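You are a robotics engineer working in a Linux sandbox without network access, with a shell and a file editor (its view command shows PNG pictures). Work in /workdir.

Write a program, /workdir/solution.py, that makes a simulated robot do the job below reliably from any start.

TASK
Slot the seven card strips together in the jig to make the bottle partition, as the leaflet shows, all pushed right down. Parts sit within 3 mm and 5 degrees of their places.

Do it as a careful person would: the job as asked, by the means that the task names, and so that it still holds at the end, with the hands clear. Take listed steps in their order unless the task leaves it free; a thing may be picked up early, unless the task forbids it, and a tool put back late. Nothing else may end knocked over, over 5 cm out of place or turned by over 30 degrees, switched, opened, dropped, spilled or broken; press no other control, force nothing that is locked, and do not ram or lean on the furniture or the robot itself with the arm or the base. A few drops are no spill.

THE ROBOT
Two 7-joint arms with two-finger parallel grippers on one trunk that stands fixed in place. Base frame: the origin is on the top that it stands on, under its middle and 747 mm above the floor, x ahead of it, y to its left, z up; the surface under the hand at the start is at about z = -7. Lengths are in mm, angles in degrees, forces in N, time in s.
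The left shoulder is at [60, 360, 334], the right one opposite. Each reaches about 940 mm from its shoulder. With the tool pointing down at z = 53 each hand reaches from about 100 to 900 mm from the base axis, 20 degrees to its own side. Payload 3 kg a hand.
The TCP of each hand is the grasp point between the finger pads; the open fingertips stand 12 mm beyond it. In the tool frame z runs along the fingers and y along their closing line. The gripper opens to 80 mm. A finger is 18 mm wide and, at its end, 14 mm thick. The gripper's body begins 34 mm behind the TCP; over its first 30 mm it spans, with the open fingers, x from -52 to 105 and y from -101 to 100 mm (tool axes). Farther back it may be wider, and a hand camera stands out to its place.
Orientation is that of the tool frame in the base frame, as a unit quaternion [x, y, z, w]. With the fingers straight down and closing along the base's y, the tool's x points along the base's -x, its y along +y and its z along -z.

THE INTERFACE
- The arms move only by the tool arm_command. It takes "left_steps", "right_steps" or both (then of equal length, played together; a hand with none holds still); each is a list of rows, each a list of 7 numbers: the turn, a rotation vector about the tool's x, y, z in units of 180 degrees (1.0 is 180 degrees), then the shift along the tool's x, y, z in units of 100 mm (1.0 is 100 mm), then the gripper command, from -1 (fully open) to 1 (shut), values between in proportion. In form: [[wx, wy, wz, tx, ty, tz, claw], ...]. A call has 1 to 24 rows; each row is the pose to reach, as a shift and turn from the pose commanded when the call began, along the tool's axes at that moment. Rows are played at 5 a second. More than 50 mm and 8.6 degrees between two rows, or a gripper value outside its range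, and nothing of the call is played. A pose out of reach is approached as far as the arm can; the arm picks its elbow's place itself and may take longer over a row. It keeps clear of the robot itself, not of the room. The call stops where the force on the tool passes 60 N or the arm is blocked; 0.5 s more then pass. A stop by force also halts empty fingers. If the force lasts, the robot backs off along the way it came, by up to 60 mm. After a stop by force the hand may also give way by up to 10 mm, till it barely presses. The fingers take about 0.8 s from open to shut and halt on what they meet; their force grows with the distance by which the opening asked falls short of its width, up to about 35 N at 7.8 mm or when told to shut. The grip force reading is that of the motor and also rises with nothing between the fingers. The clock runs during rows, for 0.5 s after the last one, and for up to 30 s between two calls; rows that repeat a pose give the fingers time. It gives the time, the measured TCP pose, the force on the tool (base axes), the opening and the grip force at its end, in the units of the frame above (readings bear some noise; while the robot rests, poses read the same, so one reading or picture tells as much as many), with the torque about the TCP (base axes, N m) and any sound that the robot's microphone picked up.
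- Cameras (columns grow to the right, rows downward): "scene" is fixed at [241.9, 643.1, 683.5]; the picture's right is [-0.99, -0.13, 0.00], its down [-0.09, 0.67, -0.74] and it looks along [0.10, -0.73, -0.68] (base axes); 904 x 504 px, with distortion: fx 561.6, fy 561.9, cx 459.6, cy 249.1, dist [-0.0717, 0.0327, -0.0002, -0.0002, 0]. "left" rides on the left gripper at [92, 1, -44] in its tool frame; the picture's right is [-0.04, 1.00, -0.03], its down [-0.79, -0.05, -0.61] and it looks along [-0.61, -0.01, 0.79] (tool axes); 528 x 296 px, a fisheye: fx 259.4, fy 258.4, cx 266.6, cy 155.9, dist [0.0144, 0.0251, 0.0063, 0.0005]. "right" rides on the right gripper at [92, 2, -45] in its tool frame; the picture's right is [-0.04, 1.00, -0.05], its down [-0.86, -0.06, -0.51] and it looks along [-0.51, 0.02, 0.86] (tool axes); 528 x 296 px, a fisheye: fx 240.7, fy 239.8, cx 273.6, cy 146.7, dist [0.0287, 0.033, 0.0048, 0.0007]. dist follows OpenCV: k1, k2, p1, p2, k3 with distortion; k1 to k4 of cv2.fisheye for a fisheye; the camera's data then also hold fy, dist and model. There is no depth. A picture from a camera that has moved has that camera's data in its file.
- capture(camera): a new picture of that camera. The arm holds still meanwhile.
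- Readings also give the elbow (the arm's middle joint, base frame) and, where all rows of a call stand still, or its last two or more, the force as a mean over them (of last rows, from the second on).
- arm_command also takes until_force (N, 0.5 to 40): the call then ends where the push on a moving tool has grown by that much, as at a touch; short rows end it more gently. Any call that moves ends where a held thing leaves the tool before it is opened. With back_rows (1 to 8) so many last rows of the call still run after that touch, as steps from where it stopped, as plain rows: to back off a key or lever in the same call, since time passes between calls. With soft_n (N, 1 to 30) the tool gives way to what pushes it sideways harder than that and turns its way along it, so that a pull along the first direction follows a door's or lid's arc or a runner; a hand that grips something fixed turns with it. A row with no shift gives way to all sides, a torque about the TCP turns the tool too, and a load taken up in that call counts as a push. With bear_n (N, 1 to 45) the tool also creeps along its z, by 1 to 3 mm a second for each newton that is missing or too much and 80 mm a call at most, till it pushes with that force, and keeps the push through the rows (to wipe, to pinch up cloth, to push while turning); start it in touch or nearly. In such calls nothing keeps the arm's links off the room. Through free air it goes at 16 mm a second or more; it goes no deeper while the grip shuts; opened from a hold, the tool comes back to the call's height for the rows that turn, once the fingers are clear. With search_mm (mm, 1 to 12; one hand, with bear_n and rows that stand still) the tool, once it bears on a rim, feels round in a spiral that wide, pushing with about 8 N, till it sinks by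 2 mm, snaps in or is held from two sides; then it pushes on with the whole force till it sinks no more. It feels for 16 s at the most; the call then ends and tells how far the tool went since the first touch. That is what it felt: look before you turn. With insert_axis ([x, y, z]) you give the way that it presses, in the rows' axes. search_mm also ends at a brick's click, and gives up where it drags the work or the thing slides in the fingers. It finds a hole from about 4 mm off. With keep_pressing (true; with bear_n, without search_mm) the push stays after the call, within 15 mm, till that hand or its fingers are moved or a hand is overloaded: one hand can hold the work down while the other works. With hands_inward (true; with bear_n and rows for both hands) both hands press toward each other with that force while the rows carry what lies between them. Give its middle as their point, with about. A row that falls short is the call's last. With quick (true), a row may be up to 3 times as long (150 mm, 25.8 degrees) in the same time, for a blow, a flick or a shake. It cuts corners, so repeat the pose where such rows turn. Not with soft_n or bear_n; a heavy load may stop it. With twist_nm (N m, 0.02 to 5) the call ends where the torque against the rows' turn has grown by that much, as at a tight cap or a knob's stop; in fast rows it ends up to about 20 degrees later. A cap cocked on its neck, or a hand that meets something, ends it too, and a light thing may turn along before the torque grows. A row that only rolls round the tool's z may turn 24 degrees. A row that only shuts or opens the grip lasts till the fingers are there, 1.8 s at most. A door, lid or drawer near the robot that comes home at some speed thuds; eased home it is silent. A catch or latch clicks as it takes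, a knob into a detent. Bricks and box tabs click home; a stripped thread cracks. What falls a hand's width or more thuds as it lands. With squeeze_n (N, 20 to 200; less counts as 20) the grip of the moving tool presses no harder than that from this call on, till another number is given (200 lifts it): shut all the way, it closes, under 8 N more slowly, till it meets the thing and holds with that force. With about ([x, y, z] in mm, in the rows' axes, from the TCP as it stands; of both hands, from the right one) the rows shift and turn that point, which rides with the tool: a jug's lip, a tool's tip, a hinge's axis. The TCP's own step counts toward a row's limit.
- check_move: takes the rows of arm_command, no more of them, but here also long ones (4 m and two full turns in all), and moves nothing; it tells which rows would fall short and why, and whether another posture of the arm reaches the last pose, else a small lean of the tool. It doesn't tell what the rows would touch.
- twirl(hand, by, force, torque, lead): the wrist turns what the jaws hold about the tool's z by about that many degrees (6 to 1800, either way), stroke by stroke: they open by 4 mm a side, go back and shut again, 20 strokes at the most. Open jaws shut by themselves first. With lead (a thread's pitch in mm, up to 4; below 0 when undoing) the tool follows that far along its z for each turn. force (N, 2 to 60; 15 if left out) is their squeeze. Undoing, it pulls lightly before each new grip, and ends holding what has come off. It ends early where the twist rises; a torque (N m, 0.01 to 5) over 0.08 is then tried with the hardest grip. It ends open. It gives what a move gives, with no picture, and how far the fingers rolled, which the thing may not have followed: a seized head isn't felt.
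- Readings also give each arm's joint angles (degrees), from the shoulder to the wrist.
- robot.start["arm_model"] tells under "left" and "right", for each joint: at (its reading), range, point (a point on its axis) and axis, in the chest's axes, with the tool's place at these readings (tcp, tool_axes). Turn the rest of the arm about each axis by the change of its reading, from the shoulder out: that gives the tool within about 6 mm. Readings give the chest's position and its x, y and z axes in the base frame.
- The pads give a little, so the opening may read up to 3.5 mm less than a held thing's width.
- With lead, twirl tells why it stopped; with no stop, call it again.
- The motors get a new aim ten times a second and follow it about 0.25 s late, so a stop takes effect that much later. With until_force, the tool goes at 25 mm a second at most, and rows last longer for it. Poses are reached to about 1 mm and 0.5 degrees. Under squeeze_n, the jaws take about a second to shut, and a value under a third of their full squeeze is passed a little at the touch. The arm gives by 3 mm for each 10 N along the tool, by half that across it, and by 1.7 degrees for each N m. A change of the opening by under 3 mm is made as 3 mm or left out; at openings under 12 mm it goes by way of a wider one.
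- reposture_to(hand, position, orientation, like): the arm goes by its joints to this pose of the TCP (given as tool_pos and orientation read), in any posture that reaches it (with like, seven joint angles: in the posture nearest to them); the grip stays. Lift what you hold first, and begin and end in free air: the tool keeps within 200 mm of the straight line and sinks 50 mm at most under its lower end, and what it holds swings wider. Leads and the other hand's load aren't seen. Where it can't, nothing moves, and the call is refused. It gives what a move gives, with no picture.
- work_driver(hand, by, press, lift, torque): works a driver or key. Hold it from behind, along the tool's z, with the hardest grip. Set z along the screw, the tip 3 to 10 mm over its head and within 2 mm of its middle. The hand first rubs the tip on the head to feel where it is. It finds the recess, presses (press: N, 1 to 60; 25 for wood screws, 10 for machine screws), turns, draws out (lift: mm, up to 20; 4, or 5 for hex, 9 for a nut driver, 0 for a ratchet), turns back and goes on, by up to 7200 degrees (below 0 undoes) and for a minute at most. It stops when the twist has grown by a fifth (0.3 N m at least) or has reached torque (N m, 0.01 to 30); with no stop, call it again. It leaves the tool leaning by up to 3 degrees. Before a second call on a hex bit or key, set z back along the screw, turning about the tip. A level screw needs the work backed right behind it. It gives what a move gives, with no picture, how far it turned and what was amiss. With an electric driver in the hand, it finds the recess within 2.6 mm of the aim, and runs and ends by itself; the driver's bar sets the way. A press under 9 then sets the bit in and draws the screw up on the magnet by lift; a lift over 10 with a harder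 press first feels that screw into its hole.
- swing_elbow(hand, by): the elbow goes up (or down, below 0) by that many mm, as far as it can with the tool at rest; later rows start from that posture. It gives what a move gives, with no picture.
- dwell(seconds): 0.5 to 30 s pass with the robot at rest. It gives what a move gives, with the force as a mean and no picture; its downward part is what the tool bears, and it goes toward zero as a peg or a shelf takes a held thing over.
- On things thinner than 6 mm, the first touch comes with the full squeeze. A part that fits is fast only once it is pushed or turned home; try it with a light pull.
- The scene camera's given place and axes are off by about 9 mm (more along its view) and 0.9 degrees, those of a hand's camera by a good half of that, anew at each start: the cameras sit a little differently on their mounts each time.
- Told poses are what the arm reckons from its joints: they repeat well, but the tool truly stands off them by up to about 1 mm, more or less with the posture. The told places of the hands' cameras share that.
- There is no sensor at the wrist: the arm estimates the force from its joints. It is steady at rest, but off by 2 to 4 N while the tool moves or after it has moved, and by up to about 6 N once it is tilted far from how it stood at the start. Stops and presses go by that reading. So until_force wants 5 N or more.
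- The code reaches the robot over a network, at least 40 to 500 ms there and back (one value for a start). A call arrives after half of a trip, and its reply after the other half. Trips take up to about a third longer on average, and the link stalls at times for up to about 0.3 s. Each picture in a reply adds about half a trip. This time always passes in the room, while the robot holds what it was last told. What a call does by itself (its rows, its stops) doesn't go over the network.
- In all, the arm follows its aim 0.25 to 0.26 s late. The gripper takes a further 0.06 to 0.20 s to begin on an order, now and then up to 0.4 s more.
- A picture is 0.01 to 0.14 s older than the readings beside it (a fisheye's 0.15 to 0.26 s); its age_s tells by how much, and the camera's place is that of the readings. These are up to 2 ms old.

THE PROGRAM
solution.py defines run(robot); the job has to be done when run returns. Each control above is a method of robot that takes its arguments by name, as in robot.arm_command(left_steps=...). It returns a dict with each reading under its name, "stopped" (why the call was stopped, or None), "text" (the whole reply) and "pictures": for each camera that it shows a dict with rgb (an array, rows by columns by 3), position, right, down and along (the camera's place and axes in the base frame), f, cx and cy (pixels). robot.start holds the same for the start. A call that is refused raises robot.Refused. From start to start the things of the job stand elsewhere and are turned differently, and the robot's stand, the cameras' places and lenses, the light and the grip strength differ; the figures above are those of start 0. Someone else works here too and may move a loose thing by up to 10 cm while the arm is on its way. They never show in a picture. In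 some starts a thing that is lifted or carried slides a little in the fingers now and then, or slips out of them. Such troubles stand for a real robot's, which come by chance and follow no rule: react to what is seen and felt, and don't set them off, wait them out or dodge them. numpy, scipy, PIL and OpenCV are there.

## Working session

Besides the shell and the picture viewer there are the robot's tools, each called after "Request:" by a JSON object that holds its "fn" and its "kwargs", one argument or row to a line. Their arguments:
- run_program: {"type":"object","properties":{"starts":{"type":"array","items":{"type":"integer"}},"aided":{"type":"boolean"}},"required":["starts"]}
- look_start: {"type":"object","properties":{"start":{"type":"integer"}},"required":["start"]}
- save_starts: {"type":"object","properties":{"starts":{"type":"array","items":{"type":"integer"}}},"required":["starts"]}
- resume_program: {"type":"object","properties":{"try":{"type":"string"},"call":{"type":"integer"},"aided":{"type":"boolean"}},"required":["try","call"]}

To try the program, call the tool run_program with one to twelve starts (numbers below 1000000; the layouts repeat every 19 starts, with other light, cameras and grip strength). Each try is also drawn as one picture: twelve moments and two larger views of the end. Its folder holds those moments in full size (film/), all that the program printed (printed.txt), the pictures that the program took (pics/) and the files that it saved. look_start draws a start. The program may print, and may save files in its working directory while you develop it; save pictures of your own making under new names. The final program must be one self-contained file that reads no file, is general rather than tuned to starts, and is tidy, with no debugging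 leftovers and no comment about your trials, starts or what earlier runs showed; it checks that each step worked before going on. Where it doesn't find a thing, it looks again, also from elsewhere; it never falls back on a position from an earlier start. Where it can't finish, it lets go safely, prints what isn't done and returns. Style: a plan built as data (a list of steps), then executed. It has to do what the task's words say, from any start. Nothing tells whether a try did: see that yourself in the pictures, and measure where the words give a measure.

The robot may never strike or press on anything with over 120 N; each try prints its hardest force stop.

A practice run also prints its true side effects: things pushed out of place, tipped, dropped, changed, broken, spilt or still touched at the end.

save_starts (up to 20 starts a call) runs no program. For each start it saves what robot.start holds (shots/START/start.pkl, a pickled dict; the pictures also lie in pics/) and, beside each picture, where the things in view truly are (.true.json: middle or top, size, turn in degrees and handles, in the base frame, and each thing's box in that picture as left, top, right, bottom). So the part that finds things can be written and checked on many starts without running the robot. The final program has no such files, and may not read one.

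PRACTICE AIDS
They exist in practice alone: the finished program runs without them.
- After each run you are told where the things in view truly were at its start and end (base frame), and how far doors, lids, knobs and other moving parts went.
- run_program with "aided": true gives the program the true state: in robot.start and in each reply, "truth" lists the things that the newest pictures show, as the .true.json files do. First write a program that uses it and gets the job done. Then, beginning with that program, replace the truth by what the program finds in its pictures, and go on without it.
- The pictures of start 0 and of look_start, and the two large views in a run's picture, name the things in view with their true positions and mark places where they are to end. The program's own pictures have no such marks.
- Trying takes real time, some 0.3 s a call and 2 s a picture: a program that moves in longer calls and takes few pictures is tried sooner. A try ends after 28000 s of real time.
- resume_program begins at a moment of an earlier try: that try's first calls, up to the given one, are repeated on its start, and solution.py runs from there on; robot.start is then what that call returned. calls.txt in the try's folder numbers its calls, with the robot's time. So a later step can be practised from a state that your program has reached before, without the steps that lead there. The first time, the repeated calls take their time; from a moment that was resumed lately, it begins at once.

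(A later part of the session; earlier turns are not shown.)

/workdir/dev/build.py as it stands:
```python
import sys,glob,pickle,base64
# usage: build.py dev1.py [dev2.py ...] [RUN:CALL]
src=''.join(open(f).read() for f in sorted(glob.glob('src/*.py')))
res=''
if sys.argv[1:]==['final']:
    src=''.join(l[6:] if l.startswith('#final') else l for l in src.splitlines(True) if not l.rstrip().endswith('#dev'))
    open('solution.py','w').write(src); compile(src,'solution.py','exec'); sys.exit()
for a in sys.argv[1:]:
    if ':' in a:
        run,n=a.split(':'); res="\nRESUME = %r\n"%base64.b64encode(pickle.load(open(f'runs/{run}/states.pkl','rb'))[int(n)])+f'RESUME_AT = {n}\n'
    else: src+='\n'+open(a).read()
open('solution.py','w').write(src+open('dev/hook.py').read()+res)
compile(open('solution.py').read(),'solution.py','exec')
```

Request:
{"fn": "resume_program", "kwargs": {
  "try": "078_start151",
  "call": 253,
  "aided": true
}}

```text
start 151: the program ran to its end; ended at 549 s after 26 calls; force stops 0; side effects: none; picture: runs/105_start151/film.png
truly, at the start (base frame, mm): long strip middle [210.0, -219.0, 24.0], turned -13.0 degrees; long strip middle [237.0, -129.0, 24.0], turned 167.0 degrees; long strip middle [230.0, -160.0, 24.0], turned -13.0 degrees; short strip middle [317.0, 219.0, 24.0], turned 167.0 degrees; short strip middle [310.0, 188.0, 24.0], turned -13.0 degrees; short strip middle [223.0, -191.0, 24.0], turned -13.0 degrees; short strip middle [324.0, 251.0, 24.0], turned -13.0 degrees; leaflet middle [502.0, -9.0, 118.0], turned -95.0 degrees; spine cloth roll middle [585.0, 287.0, 3.0], turned -123.0 degrees; leaflet middle [674.0, 528.0, 118.0], turned -103.0 degrees; green swatch middle [429.0, 338.0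, 9.0], turned -103.0 degrees; cut board pile middle [453.0, -371.0, 47.0], turned 29.0 degrees; blue swatch middle [423.0, 416.0, 9.0], turned -104.0 degrees; orange swatch middle [468.0, 499.0, 9.0], turned -120.0 degrees; spine cloth roll middle [317.0, -323.0, 3.0], turned -150.0 degrees; red swatch middle [336.0, 520.0, 9.0], turned -105.0 degrees
truly, at the end (base frame, mm): long strip middle [306.0, -177.0, 4.0], turned -18.0 degrees; long strip middle [307.0, 17.0, 28.0], turned 77.0 degrees; long strip middle [272.0, 25.0, 28.0], turned -103.0 degrees; short strip middle [317.0, 219.0, 24.0], turned 167.0 degrees; short strip middle [310.0, 188.0, 24.0], turned -13.0 degrees; short strip middle [224.0, -193.0, 24.0], turned -13.0 degrees; short strip middle [324.0, 251.0, 24.0], turned -13.0 degrees; spine cloth roll middle [317.0, -323.0, 3.0], turned -150.0 degrees; leaflet middle [502.0, -9.0, 118.0], turned -95.0 degrees; cut board pile middle [453.0, -371.0, 47.0], turned 29.0 degrees
liftl,-15,0,28,62,12,90/12 g23 13/g19.0/F7 13/g16.3/F3 11/g13.7/F4 11/g11.3/F5 10/g8.6/F5 9/g7.7/F2 7/g6.2/F2 6/g4.8/F3 5/g4.3/F2 5/g3.8/F1 4/g3.1/F2 3/g2.9/F1 3/g2.4/F3 2/g1.9/F1 -125/g0.0/F1 
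END l77,-188,3/91 l35,1,27/0 l-1,1,27/0 s-1,200,23/0 s-1,168,23/0 s1,-222,23/6 s-1,233,23/0
real 43 cpu 3
```

```bash
cd /workdir && python3 dev/build.py final && wc solution.py && awk 'length>120' solution.py | wc -l && grep -n "DBG\|say(\|note(\|checkpoint\|#dev\|#final\|truth\|open(" solution.py | head; python3 -m pyflakes solution.py 2>&1 | head; ls src old
```

```text
 1675  9690 81139 solution.py
0
python3.13: No module named pyflakes
old:
final_a.py
final_v1.py
src1
src_v1
src_v2
src_v3
src_v4
src_v5

src:
00_head.py
10_arm.py
20_view.py
30_parts.py
40_jig.py
50_strips.py
55_fallen.py
60_hand.py
70_load.py
75_rescue.py
80_job.py
```

```bash
cd /workdir && sed -n 1,420p solution.py
```

```text
"""Slot seven card strips together in a jig to make a bottle partition."""
import itertools
from contextlib import suppress
from dataclasses import dataclass, replace
from functools import cached_property
from typing import Callable

import cv2
import numpy as np
from scipy.ndimage import gaussian_filter1d
from scipy.optimize import linprog
from scipy.spatial.transform import Rotation

UP = np.array([0.0, 0.0, 1.0])


class Trouble(Exception):
    """A step did not work out."""


class OutOfReach(Trouble):
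    """An arm fell short of a pose."""


def turn(axes, degrees):
    return Rotation.from_euler(axes, degrees, degrees=True).as_matrix()


def spin(vector):
    return Rotation.from_rotvec(vector, degrees=True).as_matrix()


def spin_of(matrix):
    return Rotation.from_matrix(matrix).as_rotvec(degrees=True)


def swing(way, to):
    """The shortest turn from one direction to another."""
    return Rotation.align_vectors(to, way)[0].as_matrix()


def wrap(degrees):
    return (degrees + 180.0) % 360.0 - 180.0


def norm(vectors):
    return np.linalg.norm(vectors, axis=-1)


def around(reach, step):
    """Even steps to both sides of zero."""
    return step * np.arange(-(reach // step), reach // step + 1)


def grid(*ranges):
    """Every combination of the given values, one to a row."""
    return np.stack(np.meshgrid(*ranges, indexing="ij"), -1).reshape(-1, len(ranges)).astype(float)


@dataclass(frozen=True, eq=False)
class Frame:
    """Where a thing is: its origin, its axes as columns, and its size against nominal."""
    at: np.ndarray
    axes: np.ndarray
    scale: float = 1.0

    @classmethod
    def level(cls, at, yaw=0.0, scale=1.0):
        return cls(np.array(at, float), turn("z", yaw), scale)

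    @property
    def yaw(self):
        return np.degrees(np.arctan2(self.axes[1, 0], self.axes[0, 0]))

    @property
    def inverse(self):
        return Frame(-self.at @ self.axes / self.scale, self.axes.T, 1.0 / self.scale)

    def point(self, own):
        return self.at + self.scale * np.asarray(own, float) @ self.axes.T

    def __matmul__(self, inner):
        return Frame(self.point(inner.at), self.axes @ inner.axes, self.scale * inner.scale)

    def nudged(self, change, pivot=(0.0, 0.0, 0.0)):
        """Shifted by three numbers and turned by three more, in its own axes and about its own point."""
        axes = spin(change[3:])
        return self @ Frame(np.add(change[:3], pivot) - axes @ pivot, axes)

    def change_to(self, other):
        step = self.inverse @ other
        return np.concatenate([step.at, spin_of(step.axes)])


ORIGIN = Frame.level([0, 0, 0])

# ---------------------------------------------------------------- the arms

FINGERS_DOWN = np.diag([-1.0, 1.0, -1.0])
FINGERTIP = 12.0                 # beyond the TCP
GIVE = 0.3                       # mm along the tool for each newton
WRIST_BACK, WRIST_ASIDE = 207.0, 88.0
UPPER_ARM, FOREARM, FOREARM_CRANK = 327.0, 393.0, 12.0
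EASY_SPAN = (245.0, 670.0)       # shoulder to wrist, well within the elbow's range
FULL_SPAN = (195.0, 705.0)
ROLL_MIDDLE, ROLL_PLAY = -45.0, 140.0    # the last joint's range, less a margin
LONGEST_ROW = 46.0
GENTLE_SQUEEZE, FULL_SQUEEZE = 20.0, 200.0
CRUISE_Z = 350.0                 # above all that stands on the table


@dataclass(frozen=True)
class Pose:
    """A tool pose. The heading runs from the hand's camera to its fingers; pitch lifts the camera."""
    at: np.ndarray
    heading: float
    pitch: float = 0.0
    bank: float = 0.0

    @classmethod
    def of(cls, at, axes):
        heading, pitch, bank = Rotation.from_matrix(axes @ FINGERS_DOWN).as_euler("ZYX", degrees=True)
        return cls(np.array(at, float), heading, pitch, bank)

    @cached_property
    def axes(self):
        return turn("ZYX", [self.heading, self.pitch, self.bank]) @ FINGERS_DOWN

    @property
    def frame(self):
        return Frame(self.at, self.axes)

    def shifted(self, by):
        return replace(self, at=self.at + by)

    def raised(self, by):
        return self.shifted(by * UP)

    def backed(self, by):
        return self.shifted(-by * self.axes[:, 2])

    def at_height(self, z):
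        return self.raised(z - self.at[2])

    def angle_to(self, other):
        return np.degrees(np.arccos(np.clip((np.sum(self.axes * other.axes) - 1.0) / 2.0, -1.0, 1.0)))

    def is_near(self, other):
        return norm(self.at - other.at) < 2.5 and self.angle_to(other) < 1.5


class Arm:
    """One arm: its readings, its reach and its moves."""

    def __init__(self, robot, side):
        self.robot, self.side = robot, side
        self.sign = 1.0 if side == "left" else -1.0
        start = robot.start
        self.shoulder = np.add(start["chest position"], start["arm_model"][side]["point"][0])
        self.read(start)
        self.aim = self.pose
        self.opening = self.gap
        self.missed = []

    def read(self, reply):
        def own(name):
            return reply[f"{self.side}_{name}"]
        self.pose = Pose.of(own("tool_pos"), Rotation.from_quat(own("orientation")).as_matrix())
        self.force = np.array(own("wrist_force"), float)
        self.gap = own("finger_gap")
        self.joints = own("joint angles")
        self.elbow = np.array(own("elbow"), float)

    def call(self, control, **arguments):
        try:
            return control(**arguments)
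        except self.robot.Refused as refusal:
            raise Trouble(f"the {self.side} arm refused a call: {refusal}") from refusal

    @property
    def holds(self):
        return self.opening == 0.0 and self.gap > 0.25

    def wrist_offset(self, pose):
        return pose.at - WRIST_BACK * pose.axes[:, 2] - self.shoulder

    def wrist(self, pose):
        """The way from shoulder to wrist with the elbow up: across the tool's axis, and along it."""
        offset, axis = self.wrist_offset(pose), pose.axes[:, 2]
        return norm(offset - offset @ axis * axis) - WRIST_ASIDE, offset @ axis

    def span(self, pose):
        return np.hypot(*self.wrist(pose))

    def bend(self, pose):
        """How far the wrist is bent. It may wind itself up when it passes through straight."""
        span = self.span(pose)
        inner = np.arccos(min((span ** 2 + FOREARM ** 2 - UPPER_ARM ** 2) / (2.0 * span * FOREARM), 1.0))
        return np.degrees(np.arctan2(*self.wrist(pose)) - inner) - FOREARM_CRANK

    def bearing(self, pose):
        offset = self.wrist_offset(pose)
        return np.degrees(np.arctan2(offset[1], offset[0]))

    def roll(self, pose):
        """How far the last joint stands from the middle of its range."""
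        return wrap(self.sign * (pose.heading - self.bearing(pose)) - ROLL_MIDDLE)

    def strain(self, pose):
        """0 for an easy pose, 1 at the edge of the reach; more beyond it, and near poses that the arm has missed."""
        span = self.span(pose)
        misses = sum(max(1.0 - norm(pose.at - other.at) / 200.0 - pose.angle_to(other) / 50.0, 0.0)
                     for other in self.missed)
        return misses + max(0.0, (EASY_SPAN[0] - span) / (EASY_SPAN[0] - FULL_SPAN[0]),
                            (span - EASY_SPAN[1]) / (FULL_SPAN[1] - EASY_SPAN[1]),
                            (abs(self.roll(pose)) - ROLL_PLAY) / 15.0 + 1.0, -self.bend(pose) / 25.0)

    def within(self, pose, low=EASY_SPAN[0], high=EASY_SPAN[1]):
        """The pose, moved toward or away from the shoulder till the span is within the limits."""
        for _ in range(6):
            span = self.span(pose)
            pose = pose.shifted(turn("z", self.bearing(pose))[:, 0] * (np.clip(span, low, high) - span))
        return pose

    def play(self, poses, squeeze_n=FULL_SQUEEZE, **options):
        """Go through the poses, as far as the arm keeps up. Returns why it was stopped, or None."""
        for first in range(0, len(poses), 20):
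            part, origin, axes = poses[first:first + 20], self.aim, self.aim.axes
            rows = [[*map(float, spin_of(axes.T @ pose.axes) / 180.0),
                     *map(float, axes.T @ (pose.at - origin.at) / 100.0),
                     float(np.clip(1.0 - self.opening / 40.0, -1.0, 1.0))] for pose in part]
            reply = self.call(self.robot.arm_command, **{f"{self.side}_steps": rows}, squeeze_n=squeeze_n, **options)
            self.read(reply)
            self.aim = part[-1]
            if reply["stopped"]:
                way = self.aim.at - origin.at
                got = np.clip((self.pose.at - origin.at) @ way / max(way @ way, 1e-6), 0.0, 1.0)
                self.aim = replace(self.pose, at=origin.at + got * way)
            self.follow_readings(bool(reply["stopped"]))
            if reply["stopped"] or not self.aim.is_near(part[-1]):
                return reply["stopped"]
        return None

    def follow_readings(self, stopped):
        """Keep the reckoned aim near the readings, unless a load holds the arm off its aim."""
        if norm(self.force) > 4.0 and not stopped:
            return
        miss = self.pose.at - self.aim.at
        twist = spin_of(self.pose.axes @ self.aim.axes.T)
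        share = 1.0 if norm(miss) > 3.0 or norm(twist) > 1.5 else 0.25
        self.aim = Pose.of(self.aim.at + share * miss, spin(share * twist) @ self.aim.axes)

    def path(self, goal, step):
        """Poses along a line to the goal, turning the way the wrist can and skirting the shoulder."""
        origin = self.aim
        sweep = self.sign * (self.roll(goal) - self.roll(origin)) + wrap(self.bearing(goal) - self.bearing(origin))
        angles = np.array([sweep, goal.pitch - origin.pitch, goal.bank - origin.bank])
        count = int(max(norm(goal.at - origin.at) / step, norm(angles) / 7.0)) + 1
        nearest = min(EASY_SPAN[0], self.span(origin) - 3.0, self.span(goal) - 3.0)
        begin = np.array([origin.heading, origin.pitch, origin.bank])
        poses = [Pose(origin.at + (goal.at - origin.at) * k, *(begin + angles * k))
                 for k in np.arange(1, count + 1) / count]
        if norm((goal.at - origin.at)[:2]) < 30.0:
            return poses
        poses = [self.cleared(self.within(pose, nearest, np.inf)) for pose in poses[:-1]] + poses[-1:]
        return [replace(pose, at=at) for before, pose in zip([origin, *poses], poses)
                for at in np.linspace(before.at, pose.at, int(norm(pose.at - before.at) / LONGEST_ROW) + 2)[1:]]

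    def cleared(self, pose):
        return pose

    def go(self, goal, step=30.0):
        """Move through free air, and make sure of the arrival."""
        for _ in range(3):
            stopped = self.play(self.path(goal, step) + [goal])
            if stopped:
                raise Trouble(f"the {self.side} arm was stopped: {stopped.split('): ')[-1]}")
            if self.pose.is_near(goal):
                return
        if self.wound_up:
            self.unwind()
        else:
            self.missed.append(goal)
        raise OutOfReach(f"the {self.side} arm does not reach {goal.at.round()}")

    def feel(self, goal, force, step=4.0):
        """Move slowly toward the goal. True if the force ended the move."""
        return bool(self.play(self.path(goal, step), until_force=force))

    def set_jaws(self, opening, rows=3):
        self.opening = opening
        self.play([self.aim] * rows)

    def mend_posture(self):
        """Bring the elbow back up if it has wandered to the side, and undo a twist of the arm."""
        across = turn("z", self.bearing(self.pose))[:, 1]
        if abs((self.elbow - self.shoulder) @ across) > 90.0:
            self.read(self.call(self.robot.swing_elbow, hand=self.side, by=200.0))
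        if self.wound_up and not self.holds:
            here = self.aim
            self.rise()
            self.unwind()
            self.go(here, 40.0)

    @property
    def wound_up(self):
        return abs(self.joints[2]) > 90.0 or abs(self.joints[4]) > 130.0

    def unwind(self):
        """Go up high by the joints, into the arm's plain posture."""
        goal = self.within(Pose(self.aim.at, 0.0).at_height(CRUISE_Z))
        like = [-self.sign * self.bearing(goal), -10.0, 0.0, 135.0, 0.0, 55.0, self.roll(goal) + ROLL_MIDDLE]
        self.read(self.call(self.robot.reposture_to, hand=self.side, position=goal.at.tolist(), like=like,
                            orientation=Rotation.from_matrix(goal.axes).as_quat().tolist()))
        self.aim = self.pose

    def rise(self):
        if self.aim.at[2] < CRUISE_Z - 10.0:
            self.go(self.within(self.aim.at_height(CRUISE_Z)), 45.0)

    def cruise(self, goal):
        """Go up high, and on to a pose up there."""
        if norm(self.aim.at - goal.at) > 10.0:
            self.rise()
            self.go(goal, 40.0)

    def park(self):
        self.cruise(Pose(self.shoulder + turn("z", 40.0 * self.sign)[:, 0] * 360.0, 0.0).at_height(CRUISE_Z))


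# ---------------------------------------------------------------- shapes, in mm at nominal size

@dataclass(frozen=True, eq=False)
class Shape:
    """A body as its edges (n, 2, 3) and as convex blocks, each a set of planes (k, 4)."""
    edges: np.ndarray
    blocks: tuple

    def __add__(self, other):
        return Shape(np.concatenate([self.edges, other.edges]), self.blocks + other.blocks)

    def placed(self, frame):
        def move(planes):
            normals = planes[:, :3] @ frame.axes.T
            return np.column_stack([normals, frame.scale * planes[:, 3] + normals @ frame.at])
        return Shape(frame.point(self.edges), tuple(map(move, self.blocks)))

    def distance(self, points):
        """About how far the points lie outside the body."""
        return np.min([(planes[:, :3] @ points.T - planes[:, 3:]).max(0) for planes in self.blocks], axis=0)

    def tops(self, points):
        """The height of the body, or else of the table, over or under each point."""
        levels = np.arange(TABLE_Z, HEIGHT + 1.0, 0.5)
        columns = (points * [1.0, 1.0, 0.0])[:, None] + levels[:, None] * UP
        return np.where(self.distance(columns.reshape(-1, 3)).reshape(len(points), -1) <= 0.0, levels, TABLE_Z).max(1)

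    def hides(self, eye, points, margin=-0.05):
        """Which points lie behind the body (grown by the margin) as seen from the eye."""
        hidden = np.zeros(len(points), bool)
        for planes in self.blocks:
            room = planes[:, 3] + margin - planes[:, :3] @ eye
            rate = (points - eye) @ planes[:, :3].T
            share = room / np.where(np.abs(rate) < 1e-9, 1e-9, rate)
            enter = np.where(rate <= -1e-9, share, 0.0).max(1)
            leave = np.where(rate > -1e-9, share, 1.0).min(1)
            hidden |= np.maximum(enter, 0.0) < np.minimum(leave, 1.0)
        return hidden


NOTHING = Shape(np.zeros((0, 2, 3)), ())


def prism(outline, axis, low, high):
    """An outline in the two other axes, drawn out along one axis. It hides what its hull hides."""
    outline = np.array(outline, float)
    low, high = sorted((low, high))
    first, second = np.insert(outline, axis, low, 1), np.insert(outline, axis, high, 1)
    edges = np.concatenate([np.stack(pair, 1) for pair in (
        (first, np.roll(first, -1, 0)), (second, np.roll(second, -1, 0)), (first, second))])
    hull = outline[cv2.convexHull(outline.astype(np.float32), returnPoints=False)[:, 0]]
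    sides = np.roll(hull, -1, 0) - hull
    normals = np.column_stack([sides[:, 1], -sides[:, 0]]) / norm(sides)[:, None]
    normals *= np.sign(np.sum(normals * (hull - hull.mean(0)), 1))[:, None]
    walls = np.column_stack([np.insert(normals, axis, 0.0, 1), np.sum(normals * hull, 1)])
    caps = [[*np.eye(3)[axis], high], [*-np.eye(3)[axis], -low]]
    return Shape(edges, (np.vstack([walls, caps]),))


def box(xs, ys, zs):
    return prism([(xs[0], ys[0]), (xs[1], ys[0]), (xs[1], ys[1]), (xs[0], ys[1])], 2, *zs)


def dots(edges, counts):
    """So many points on each edge, and the edges' directions there."""
    edge = np.repeat(np.arange(len(counts)), counts)
    share = (np.arange(len(edge)) - (np.cumsum(counts) - counts)[edge] + 0.5) / counts[edge]
    ways = edges[edge, 1] - edges[edge, 0]
    return edges[edge, 0] + share[:, None] * ways, ways / norm(ways)[:, None]


PITCH, HEIGHT, CARD = 38.0, 56.0, 2.0
LENGTH = {"long": 174.0, "short": 136.0}
SLOTS = {"long": (-57.0, -19.0, 19.0, 57.0), "short": (-38.0, 0.0, 38.0)}
PLATE = np.array([79.6, 109.8])          # half the jig's width and length
TABLE_Z, RACK_Z = -12.0, -3.5            # the table and the racks' floors, against the jig's floor
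RACK_SLOTS = {"left": (-34.0, 0.0, 34.0), "right": (-51.0, -17.0, 17.0, 51.0)}


def comb(slots, end, foot, top, axis, low, high):
    """A row of teeth, with a chamfered slot for a strip between each two."""
    def flank(at, side):
        if abs(at) == end:
            return [(at, foot), (at, top)]
        return [(at + 1.4 * side, foot), (at + 1.4 * side, top - 4.0), (at + 3.8 * side, top)]
    marks = (-end, *slots, end)
    return sum((prism(flank(first, 1) + flank(second, -1)[::-1], axis, low, high)
                for first, second in zip(marks, marks[1:])), NOTHING)
```

```bash
cd /workdir && sed -n 420,900p solution.py
```

```text
def jig_shape():
    """The jig: a plate with a wall and a comb at each end. The long strips run along its y."""
    shape = box((-PLATE[0], PLATE[0]), (-PLATE[1], PLATE[1]), (TABLE_Z, 0.0))
    wall = np.array([(87.5, 0), (101, 0), (101, 24.3), (89.9, 24.3), (87.5, 20.2)])
    for end in (1, -1):
        shape += prism(wall * [end, 1], 0, -57.9, 57.9)
        shape += comb((-PITCH, 0.0, PITCH), 57.9, 0.0, 20.2, 1, 73.0 * end, 87.5 * end)
    return shape


def rack_shape(slots, comb_x):
    """A rack: a plate with two combs. Its strips run along its x."""
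    end = slots[-1] + 19.0
    return sum((comb(slots, end, RACK_Z, RACK_Z + 14.0, 0, x - 9.0, x + 9.0) for x in (comb_x, -comb_x)),
               box((-50.0, 50.0), (-end, end), (TABLE_Z, RACK_Z)))


def strip_shape(kind, thickness=CARD):
    """An upright strip about its middle: x along it, y through it."""
    half, top = LENGTH[kind] / 2, HEIGHT / 2
    notch = [(-4.6, top), (-1.3, top - 5), (-1.3, 0), (1.3, 0), (1.3, top - 5), (4.6, top)]
    outline = [(-half, top), *[(slot + x, z) for slot in SLOTS[kind] for x, z in notch],
               (half, top), (half, -top), (-half, -top)]
    return prism(np.array(outline) * [1, 1 if kind == "long" else -1], 1, -thickness / 2, thickness / 2)


def leaflet_depth(points):
    """How far points of the jig's frame lie within the room that is left for the leaflet, which leans behind it."""
    return points[..., 0] - 100.0 - 0.5 * (points[..., 2] - TABLE_Z)


def finger_shape(gap):
    """Both fingers in the tool's frame, a little oversize."""
    side = np.array([(-0.5, 13), (16, 13), (29, -20), (29, -60), (-0.5, -60)]) + [gap / 2, 0]
    return prism(side, 0, -10, 10) + prism(side * [-1, 1], 0, -10, 10)


JIG = jig_shape()
RACKS = {"left": rack_shape(RACK_SLOTS["left"], 38.0), "right": rack_shape(RACK_SLOTS["right"], 19.0)}
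STRIPS = {kind: strip_shape(kind) for kind in LENGTH}


# ---------------------------------------------------------------- pictures and edges

def told_camera(picture):
    return Frame(np.array(picture["position"], float),
                 np.column_stack([picture[key] for key in ("right", "down", "along")]))


class View:
    """A picture with its camera's frame, and the fingers that stand in its way."""

    def __init__(self, picture, camera, fingers=NOTHING):
        self.picture, self.camera, self.fingers = picture, camera, fingers

    @cached_property
    def image(self):
        """The picture with its dark parts lifted."""
        return 16.0 * np.sqrt(self.picture["rgb"].astype(np.float32) + 16.0)

    @cached_property
    def grain(self):
        """At each pixel, how clearly an edge runs there and which way, as a vector at twice its angle."""
        smooth = cv2.GaussianBlur(self.image, None, 0.7)
        du, dv = (cv2.Scharr(smooth, -1, *order) / 32.0 for order in ((1, 0), (0, 1)))
        moments = np.dstack([(du * du - dv * dv).sum(-1), 2 * (du * dv).sum(-1), (du * du + dv * dv).sum(-1)])
        moments = cv2.GaussianBlur(moments, None, 0.7)
        busy = cv2.dilate(moments[..., 2], np.ones((5, 5)))
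        return moments[..., :2] / (0.75 * moments[..., 2] + 0.25 * busy + 6.0)[..., None]

    def project(self, points):
        x, y, z = np.moveaxis(((points - self.camera.at) @ self.camera.axes).astype(points.dtype), -1, 0)
        lens, k = self.picture, self.picture["dist"]
        radius = np.sqrt(x * x + y * y) + 1e-6
        angle = np.arctan2(radius, z)
        if lens["model"] == "fisheye":
            square = np.minimum(angle, 1.4) ** 2
            out = angle * (1 + square * (k[0] + square * (k[1] + square * (k[2] + square * k[3]))))
        else:
            slope = np.tan(np.minimum(angle, 1.4))
            square = np.minimum(slope, 1.2) ** 2
            out = slope * (1 + square * (k[0] + square * (k[1] + square * k[4])))
        return np.stack([lens["cx"] + lens["f"] * out * x / radius, lens["cy"] + lens["fy"] * out * y / radius], -1)

    def shows(self, pixels, margin=3.0):
        height, width = self.image.shape[:2]
        u, v = pixels[..., 0], pixels[..., 1]
        inside = (u > margin) & (u < width - 1 - margin) & (v > margin) & (v < height - 1 - margin)
        return inside & (np.hypot(u - self.picture["cx"], v - self.picture["cy"]) < self.picture["f"])

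    def trace(self, points, ways):
        """Where edge points lie in the picture, and the edges' normals there."""
        pixels = self.project(points)
        du, dv = np.moveaxis(self.project(points + 0.5 * ways) - pixels, -1, 0)
        size = np.sqrt(du * du + dv * dv) + 1e-6
        return pixels, np.stack([-dv / size, du / size], -1)

    def clearness(self, points, ways):
        """How well the picture bears out edges through these points: 1 at best, about 0 by chance."""
        pixels, normals = self.trace(points, ways)
        (u, v), (first, second) = np.moveaxis(normals, -1, 0), np.moveaxis(look_up(self.grain, pixels), -1, 0)
        return (first * (u * u - v * v) + second * 2 * u * v) * self.shows(pixels)

    def sample(self, shape, frame, others=NOTHING, spacing=4.0):
        """Points some pixels apart, in the shape's own frame, on all of its edges that the view shows."""
        ends = self.project(frame.point(shape.edges))
        points, ways = dots(shape.edges, np.minimum(norm(ends[:, 1] - ends[:, 0]) / spacing + 0.3, 120).astype(int))
        there = frame.point(points)
        seen = self.shows(self.project(there))
        seen &= ~shape.placed(frame).hides(self.camera.at, there)
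        seen &= ~(others + self.fingers).hides(self.camera.at, there, 0.5)
        return points[seen], ways[seen]

    def colour_steps(self, pixels, normals, reach):
        """The colour step near each expected edge point: where it is, and how sure."""
        offsets = around(reach + 2.5, 0.5)
        along = np.stack([normals[:, 1], -normals[:, 0]], -1)
        across = pixels[:, None] + offsets[:, None] * normals[:, None]
        colours = np.mean([look_up(self.image, across + k * along[:, None]) for k in (-1.3, 0.0, 1.3)], axis=0)
        offset, height = peak(2.0 * norm(gaussian_filter1d(colours, 1.2, axis=1, order=1)), offsets, reach)
        return pixels + offset[:, None] * normals, np.clip((height - 2.0) / 6.0, 0.0, 1.0)


def look_up(image, pixels):
    flat = pixels.reshape(-1, 2).astype(np.float32)
    rows = np.resize(flat, (len(flat) // 512 + 1, 512, 2))
    found = cv2.remap(image, rows, None, cv2.INTER_LINEAR, borderMode=cv2.BORDER_REPLICATE)
    return found.reshape(-1, image.shape[2])[:len(flat)].reshape(*pixels.shape[:-1], image.shape[2])


def peak(strength, offsets, reach):
    """The best peak of each row of edge strengths, nearer ones preferred: its offset and height."""
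    before, middle, after = strength[:, :-2], strength[:, 1:-1], strength[:, 2:]
    inner = offsets[1:-1]
    worth = np.sqrt(middle) * np.exp(-0.5 * (inner / (0.7 * reach)) ** 2)
    worth *= (middle >= before) & (middle > after) & (np.abs(inner) <= reach)
    best = np.arange(len(strength)), worth.argmax(1)
    bend = np.minimum(before[best] - 2 * middle[best] + after[best], -1e-9)
    fine = np.clip(0.5 * (before[best] - after[best]) / bend, -0.5, 0.5)
    return inner[best[1]] + fine * (offsets[1] - offsets[0]), middle[best] * (worth[best] > 0)


def settle(misses, weights, values, spread, tolerance, rounds):
    """Robust least squares for values that are expected near zero. Returns them with their covariance."""
    for _ in range(rounds):
        now = misses(values)
        slopes = np.column_stack([(misses(values + 1e-3 * step) - now) / 1e-3 for step in np.diag(spread)])
        trust = weights / (1.0 + (now / tolerance) ** 2) ** 2
        doubt = np.linalg.inv(slopes.T @ (slopes * trust[:, None]) + np.eye(len(values)))
        values = values - spread * (doubt @ (slopes.T @ (trust * now) + values / spread))
    return values, doubt * np.outer(spread, spread)


@dataclass(frozen=True, eq=False)
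class Fit:
    frame: Frame
    doubt: np.ndarray        # covariance of the frame's six numbers
    support: float           # the share of the edges in view that the pictures show there


def fit_shape(views, shape, guess, spread, reaches, others=NOTHING, pivot=(0.0, 0.0, 0.0)):
    """Move the shape from the guess till its edges lie on those of the pictures."""
    def misses(values):
        frame = guess.nudged(values, pivot)
        return np.concatenate([np.sum((view.project(frame.point(points)) - found) * normals, 1)
                               for view, points, normals, found, _ in matches])

    def match(view, frame, reach):
        points, ways = view.sample(shape, frame, others)
        pixels, normals = view.trace(frame.point(points), ways @ frame.axes.T)
        return view, points, normals, *view.colour_steps(pixels, normals, reach)

    change = np.zeros(6)
    for reach in reaches:
        matches = [match(view, guess.nudged(change, pivot), reach) for view in views]
        weights = np.concatenate([sure for *_, sure in matches])
        change, doubt = settle(misses, weights, change, np.array(spread, float), reach / 2, 2)
    support = np.sum(weights * (np.abs(misses(change)) < 0.8)) / max(len(weights), 30)
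    return Fit(guess.nudged(change, pivot), doubt, support)


def rate(view, points, ways, guess, changes, pivot=(0.0, 0.0, 0.0)):
    """The mean clearness of the edge points for each change to the guess."""
    worth = np.zeros(len(changes))
    turns, which = np.unique(changes[:, 3:], axis=0, return_inverse=True)
    for number, vector in enumerate(turns):
        frame = guess.nudged([0.0, 0.0, 0.0, *vector], pivot)
        rows = np.flatnonzero(which.ravel() == number)
        for part in np.array_split(rows, len(rows) // 1000 + 1):
            there = frame.point(points) + (changes[part, :3] @ guess.axes.T)[:, None]
            worth[part] = view.clearness(np.float32(there), np.float32(ways @ frame.axes.T)).sum(1)
    return worth / max(len(points), 1)


# ---------------------------------------------------------------- finding the jig

def wooden_plates(picture, count=2, cell=4.0):
    """Frames for the jig: the best wood-coloured rectangles of its size on the table under the camera."""
    view, steps, near = View(picture, told_camera(picture)), around(420.0, cell), around(170.0, cell)
    ground = view.camera.at * [1.0, 1.0, 0.0] + grid(steps, steps, 5.0).reshape(len(steps), -1, 3)
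    pixels = view.project(ground)
    shown = view.shows(pixels)
    colours = look_up(picture["rgb"], pixels) + 4.0
    tints = colours / colours.sum(-1, keepdims=True)
    red, green, blue = np.moveaxis(tints / np.median(tints[shown], 0), -1, 0)
    hue = (green - blue) / np.maximum(red - blue, 1e-3)
    wood = np.clip((red - blue) / (red + blue) / 0.1 - 0.8, 0.0, 1.0) * (hue > 0.15) * (hue < 1.0) * shown
    window, forms, worth = grid(near, near).reshape(len(near), -1, 2), grid(around(88.0, 2.0), (0.92, 0.97, 1.02)), []
    for yaw, scale in forms:
        outside = (np.abs(window @ turn("z", yaw)[:2, :2]) - scale * PLATE).max(-1)
        plate, rim = outside < 0.0, (outside >= 0.0) & (outside < 25.0)
        worth.append(cv2.filter2D(wood, -1, plate / plate.sum() - rim / rim.sum(), borderType=cv2.BORDER_CONSTANT))
    form, worth = np.argmax(worth, 0), np.max(worth, 0)
    for _ in range(count):
        best = np.unravel_index(worth.argmax(), worth.shape)
        worth[norm(ground - ground[best]) < PLATE[0]] = -1.0
        yield Frame.level(ground[best], *forms[form[best]])


class Eye:
    """A hand's camera. From views of the jig it learns both its own mount and where the jig is for its arm."""
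    SPREAD = np.array([15, 15, 15, 0.05, 0.05, 4, 5, 5, 5, 0.5, 0.5, 0.5, 0.06])      # jig, mount, size
    ARM_DOUBT = np.diag([0.35, 0.35, 0.35, 0.05, 0.05, 0.05]) ** 2

    def __init__(self, jig):
        self.first_guess = self.jig = jig
        self.values, self.covariance = np.zeros(len(self.SPREAD)), np.diag(self.SPREAD ** 2)
        self.sightings = []

    def frames(self, values, told):
        """The jig in the base frame, and the camera in the jig's frame."""
        jig = self.first_guess.nudged(values[:6])
        jig = replace(jig, scale=jig.scale + values[12])
        return jig, jig.inverse @ told.nudged(values[6:12])

    def view(self, picture, tool, gap):
        camera = self.frames(self.values, told_camera(picture))[1]
        return View(picture, camera, finger_shape(gap).placed(self.jig.inverse @ tool))

    def learn(self, view, others=NOTHING):
        """Take in one more view of the jig. False if the view doesn't show it."""
        slack = np.clip(3.0 * self.doubt(view), 3.0, 24.0)
        changes = grid(around(slack, 1.5), around(slack, 1.5), around(slack, 3.0), 0, 0, around(slack / 9, 1.0))
        worth = rate(view, *view.sample(JIG, ORIGIN, others, 12.0), ORIGIN, changes)
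        guess = ORIGIN.nudged(changes[worth.argmax()])
        fit = fit_shape([view], JIG, guess, (5, 5, 8, 1, 1, 1), (4, 3, 3, 2, 1.5), others)
        if fit.support < 0.6:
            return False
        sharpness = np.linalg.cholesky(np.linalg.inv(fit.doubt + self.ARM_DOUBT)).T
        self.sightings.append((told_camera(view.picture), fit.frame.inverse @ view.camera, sharpness))
        for tolerance in (100.0, 10.0, 4.0):
            self.values, self.covariance = settle(self.misses, 1.0, self.values, self.SPREAD, tolerance, 2)
        self.jig = self.frames(self.values, view.camera)[0]
        return True

    def doubt(self, view):
        """How far the jig may lie from where the view is expected to show it."""
        cameras = (self.frames(self.values + step, told_camera(view.picture))[1]
                   for step in np.linalg.cholesky(self.covariance).T)
        return norm([norm(gap_between(view.camera, camera)[:3]) for camera in cameras])

    def misses(self, values):
        return np.concatenate([sharpness @ gap_between(seen, self.frames(values, told)[1])
                               for told, seen, sharpness in self.sightings])


def gap_between(camera, other):
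    """How far the jig seems shifted and turned if the camera is taken for the other."""
    return ORIGIN.change_to(camera @ replace(other, scale=camera.scale).inverse)


def find_rack(views, shape, middle, others):
    """The frame of a rack that stands near a point of the jig's frame."""
    guess = Frame.level([*middle, 0.0])
    changes = grid(around(24.0, 1.5), around(24.0, 1.5), 0, 0, 0, 0)
    worth = sum(rate(view, *view.sample(shape, guess, others), guess, changes) for view in views)
    guess = guess.nudged(changes[worth.argmax()])
    return fit_shape(views, shape, guess, (2, 2, 0.1, 0.05, 0.05, 0.5), (2, 1.5), others).frame


# ---------------------------------------------------------------- finding the strips

@dataclass(frozen=True, eq=False)
class Strip:
    """A strip and where it is in the jig's frame."""
    kind: str
    frame: Frame


def shapes_of(strips):
    return sum((STRIPS[strip.kind].placed(strip.frame) for strip in strips), NOTHING)


def outline_dots(kind):
    """Points on a strip's outline: close together on the ends and slots, which tell most."""
    edges = strip_shape(kind, 0.0).edges
    edges = edges[:len(edges) // 3]
    along, _, up = np.abs(edges[:, 1] - edges[:, 0]).T
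    return dots(edges, (along / 14.0 + up / np.where(up > 40.0, 4.0, 12.0) + 0.3).astype(int))


def fit_strip(views, strip, others, spread=(3, 2, 0.5, 4, 0.5, 1)):
    """Fit a strip to the views. It is tried to both sides too, as one face's edge may pass for the other's."""
    obstacles = JIG + shapes_of(others)
    fits = [fit_shape(views, STRIPS[strip.kind], strip.frame.nudged([0, aside, 0, 0, 0, 0]), spread,
                      (3, 2, 2, 1.5), obstacles) for aside in (0.0, -1.2, 1.2)]
    return max(fits, key=lambda fit: fit.support)


def find_standing(views, middle, reach, known):
    """The strips that stand on edge, crosswise to the jig, about a point of a rack."""
    base = Frame.level([*middle, RACK_Z + HEIGHT / 2])
    changes = grid(around(reach[0], 1.0), around(reach[1], 1.0), 0, 0, 0, 0)
    worths = []
    for kind in LENGTH:
        points, ways = outline_dots(kind)
        upper = points[:, 2] > -12.0
        clearness = np.mean([rate(view, points[upper], ways[upper], base, changes) for view in views], 0)
        worths.append((clearness - 0.15) * upper.sum())
    worths, found = np.array(worths), {}
    while worths.max() > 4.5:
        kind, best = np.unravel_index(worths.argmax(), worths.shape)
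        found[Strip(list(LENGTH)[kind], base.nudged(changes[best]))] = worths.max()
        worths[:, np.abs(changes[:, 1] - changes[best, 1]) < 20.0] = 0.0
    fits = [fit_strip(views, strip, [*known, *(other for other in found if other is not strip)]) for strip in found]
    return [Strip(strip.kind, fit.frame) for strip, fit in zip(found, fits) if found[strip] * fit.support > 3.6]


def fit_seated(views, place, others):
    """Fit a strip that stands at its place in the jig, or somewhat above it."""
    shape, obstacles = STRIPS[place.kind], JIG + shapes_of(others)
    changes = grid(0, around(1.0, 0.5), np.arange(-1.0, 30.0, 0.5), 0, around(8.0, 1.0), 0)
    worth = sum(rate(view, *view.sample(shape, place.frame, obstacles), place.frame, changes) for view in views)
    guess = place.frame.nudged(changes[worth.argmax()])
    return fit_shape(views, shape, guess, (1, 1, 1, 1.5, 1, 0.5), (2, 2, 1.5), obstacles)


# ---------------------------------------------------------------- finding a strip that lies anyhow

def is_astray(points, margin=0.0):
    """Which points lie outside the work place, or within the margin of its bounds."""
    return (leaflet_depth(points) + margin > 15.0) | (np.abs(points[..., :2]) + margin > [170.0, 335.0]).any(-1)


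def straightened(view, middle, known):
    """The view as a plain camera would take it when aimed at the middle, without the edges of known things."""
    ahead = (middle - view.camera.at) / norm(middle - view.camera.at)
    axes = swing(view.camera.axes[:, 2], ahead) @ view.camera.axes
    focus, half = view.picture["f"], 200
    rays = grid(around(half, 1), around(half, 1), focus)[:, [1, 0, 2]].reshape(2 * half + 1, -1, 3)
    pixels = view.project(view.camera.at + rays @ axes.T)
    plain = View(dict(rgb=look_up(np.float32(view.picture["rgb"]), pixels), f=focus, fy=focus, cx=half, cy=half,
                      model="plain", dist=np.zeros(5)), replace(view.camera, axes=axes), view.fingers)
    blank = np.uint8(~view.shows(pixels))
    u, v = plain.project(plain.sample(known, ORIGIN, spacing=1.0)[0]).round().astype(int).T
    blank[v, u] = 1
    blank |= view.fingers.hides(view.camera.at, view.camera.at + rays.reshape(-1, 3) @ axes.T).reshape(blank.shape)
    plain.grain[cv2.dilate(blank, np.ones((3, 3))) > 0] = 0.0
    return plain


def long_lines(view, count=16, half=45):
    """The clearest long straight edges of a plain view, each as the rays to its two ends."""
    angles, steps = np.radians(np.arange(0.0, 180.0, 1.5)), around(half, 1)
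    window = grid(steps, steps)[:, ::-1].reshape(len(steps), -1, 2)
    worth, normals = np.zeros(view.grain.shape[:2]), np.zeros_like(view.grain)
    for angle in angles:
        normal = np.array([np.cos(angle), np.sin(angle)])
        stroke = np.clip(1.0 - np.abs(window @ normal), 0.0, 1.0) * (norm(window) < half)
        now = cv2.filter2D(view.grain @ np.float32([np.cos(2 * angle), np.sin(2 * angle)]), -1, stroke / stroke.sum(),
                           borderType=cv2.BORDER_CONSTANT)
        normals[now > worth] = normal
        worth = np.maximum(worth, now)
    pixels = np.dstack(np.indices(worth.shape)[::-1]) - view.picture["cx"]
    for _ in range(count):
        best = np.unravel_index(worth.argmax(), worth.shape)
        at, (u, v) = pixels[best], normals[best]
        worth[np.abs((pixels - at) @ [u, v]) < 3.0 + 0.05 * norm(pixels - at)] = 0.0
        ends = at + np.outer((-half, half), (-v, u))
        yield np.insert(ends, 2, view.picture["f"], 1) @ view.camera.axes.T


def lines_in_space(views):
    """Long edges on which the views agree, each as its two ends; the clearest first."""
    heights = grid(*[np.arange(TABLE_Z, 100.0, 1.5)] * 2)
    shares, lines = np.linspace(0.0, 1.0, 14)[:, None], []
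    for view in views:
        eye = view.camera.at
        for rays in long_lines(view):
            first, second = np.float32(eye + ((heights - eye[2]) / rays[:, 2]).T[..., None] * rays[:, None])
            ways = (second - first)[:, None]
            points = first[:, None] + np.float32(shares) * ways
            worth = sum(other.clearness(points, ways / 100.0) for other in views).mean(1)
            best = worth.argmax()
            if not is_astray((first[best] + second[best]) / 2, 25.0):
                lines.append((worth[best], first[best], second[best]))
    distinct = []
    for _, *ends in sorted(lines, key=lambda line: -line[0]):
        if all(norm(np.cross(np.array(ends) - first, second - first)).max() > 4.0 * norm(second - first)
               for first, second in distinct):
            distinct.append(ends)
    return distinct


def frames_on_line(views, kind, first, second, count=3):
    """The best frames for a strip that has one of its long edges on the line."""
    points, ways = outline_dots(kind)
    base = Frame((first + second) / 2, swing([1.0, 0.0, 0.0], second - first))
    changes = grid(around(LENGTH[kind] / 2 - 15.0, 1.5), 0, 0, around(180.0, 3.0), 0, 0)
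    for edge in (UP * HEIGHT / 2, -UP * HEIGHT / 2):
        worth = sum(rate(view, points - edge, ways, base, changes) for view in views)
        for _ in range(count):
            best = changes[worth.argmax()]
            worth[np.abs(wrap(changes[:, 3] - best[3])) < 15.0] = -np.inf
            yield base.nudged(best) @ Frame.level(-edge)


def best_nearby(views, strip):
    """The strip, shifted and turned a little in its plane to suit the views."""
    changes = grid(around(18.0, 1.5), 0, around(18.0, 1.5), 0, around(15.0, 1.5), 0)
    worth = sum(rate(view, *outline_dots(strip.kind), strip.frame, changes) for view in views)
    return Strip(strip.kind, strip.frame.nudged(changes[worth.argmax()]))


def evidence(views, strip, known):
    """How much the views speak for the strip, less what speaks against it: no room for it, or nothing to rest on."""
    points, ways = outline_dots(strip.kind)
    worths, weights = [], []
    for view in views:
        eye = strip.frame.inverse.point(view.camera.at)
        there = strip.frame.point(points + [0.0, np.copysign(CARD / 2, eye[1]), 0.0])
        seen = view.shows(view.project(there)) & ~(known + view.fingers).hides(view.camera.at, there, 1.0)
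        worths.append(np.sum(view.clearness(there, ways @ strip.frame.axes.T)[seen] - 0.15))
        weights.append(min(abs(eye[1]) / norm(eye), 0.35))
    there = strip.frame.point(points)
    gaps = np.minimum(known.distance(there), there[:, 2] - TABLE_Z)
    no_room = (gaps < -1.5) | is_astray(there)
    return np.dot(worths, weights) / max(sum(weights), 0.6) - 0.5 * no_room.sum() - 0.5 * max(gaps.min() - 5.0, 0.0)


def find_fallen(views, kinds, middle, known, expected=()):
    """The likeliest strip in any position near the middle, with the evidence for it."""
    plain = [straightened(view, middle, known) for view in views]
    guesses = [Strip(kind, frame) for line in lines_in_space(plain)[:12] for kind in kinds
               for frame in frames_on_line(plain, kind, *line)]
    guesses.sort(key=lambda strip: -evidence(plain, strip, known))
    guesses = guesses[:5] + [best_nearby(plain, strip) for strip in expected]
    fitted = [Strip(strip.kind, fit_shape(views, STRIPS[strip.kind], strip.frame, (3, 3, 3, 5, 3, 3), (3, 2, 2, 1.5),
                                          known).frame) for strip in guesses]
    best = max(fitted, key=lambda strip: evidence(plain, strip, known), default=None)
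    return (evidence(plain, best, known) if best else 0.0), best


# ---------------------------------------------------------------- an arm with its camera, at the jig

# Corners of the hand and the wrist, in the tool's frame.
HAND_HULL = np.vstack([grid((-10, 10), (-55, 55), 12), grid((-32, 32), (-101, 101), -36), grid(-52, (-30, 30), -34),
                       grid(115, (-22, 22), (-32, -70)), grid((-50, 50), (-50, 50), (-110, -210))])
HAND_UNDERSIDE = np.vstack([grid(around(33, 6.5), around(102, 6.8), -34), grid((-52, -45, -38), around(30, 6), -34),
                            grid(np.arange(38, 116, 7), around(22, 7), -32)])
ARM_ROOM, TRUNK_ROOM = 105.0, 50.0      # to keep from the axes of the arms' bases and of the trunk
TRAVEL_Z, CARRY_Z = 105.0, 145.0        # the empty hand clears all strips, and so does a strip in the hand
FLUSH = 1.3                             # a strip that feels no higher than this is right down
PRESSING = [(18.0, 0.0), (26.0, 1.5), (32.0, 2.5), (36.0, 2.5)]      # force and sway, while a strip gets no further
JAWS = 14.0                             # an opening that fits between neighbouring strips

# Views that show a camera the jig: heading, slant of the line of sight, distance, and step to the side.
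JIG_VIEWS = [(0, 8, 260, 0), (-45, 30, 215, 0), (-90, 0, 220, 0), (-135, 20, 215, 0), (-90, 38, 200, 0),
             (0, 12, 210, 130), (0, 38, 200, 0), (0, 12, 210, -130), (45, 15, 215, 0)]
SWAY = np.array([(1, 1), (0, 0), (-1, -1), (0, 0), (-1, 1), (0, 0), (1, -1), (0, 0)])


class Hand(Arm):
    """An arm that looks and moves in the jig's frame."""

    def __init__(self, robot, side):
        super().__init__(robot, side)
        self.camera = self.pose.frame.inverse @ told_camera(robot.start["pictures"][side])
        self.slant = np.degrees(np.arctan2(-self.camera.axes[0, 2], self.camera.axes[2, 2]))
        self.eye = self.partner = None
```

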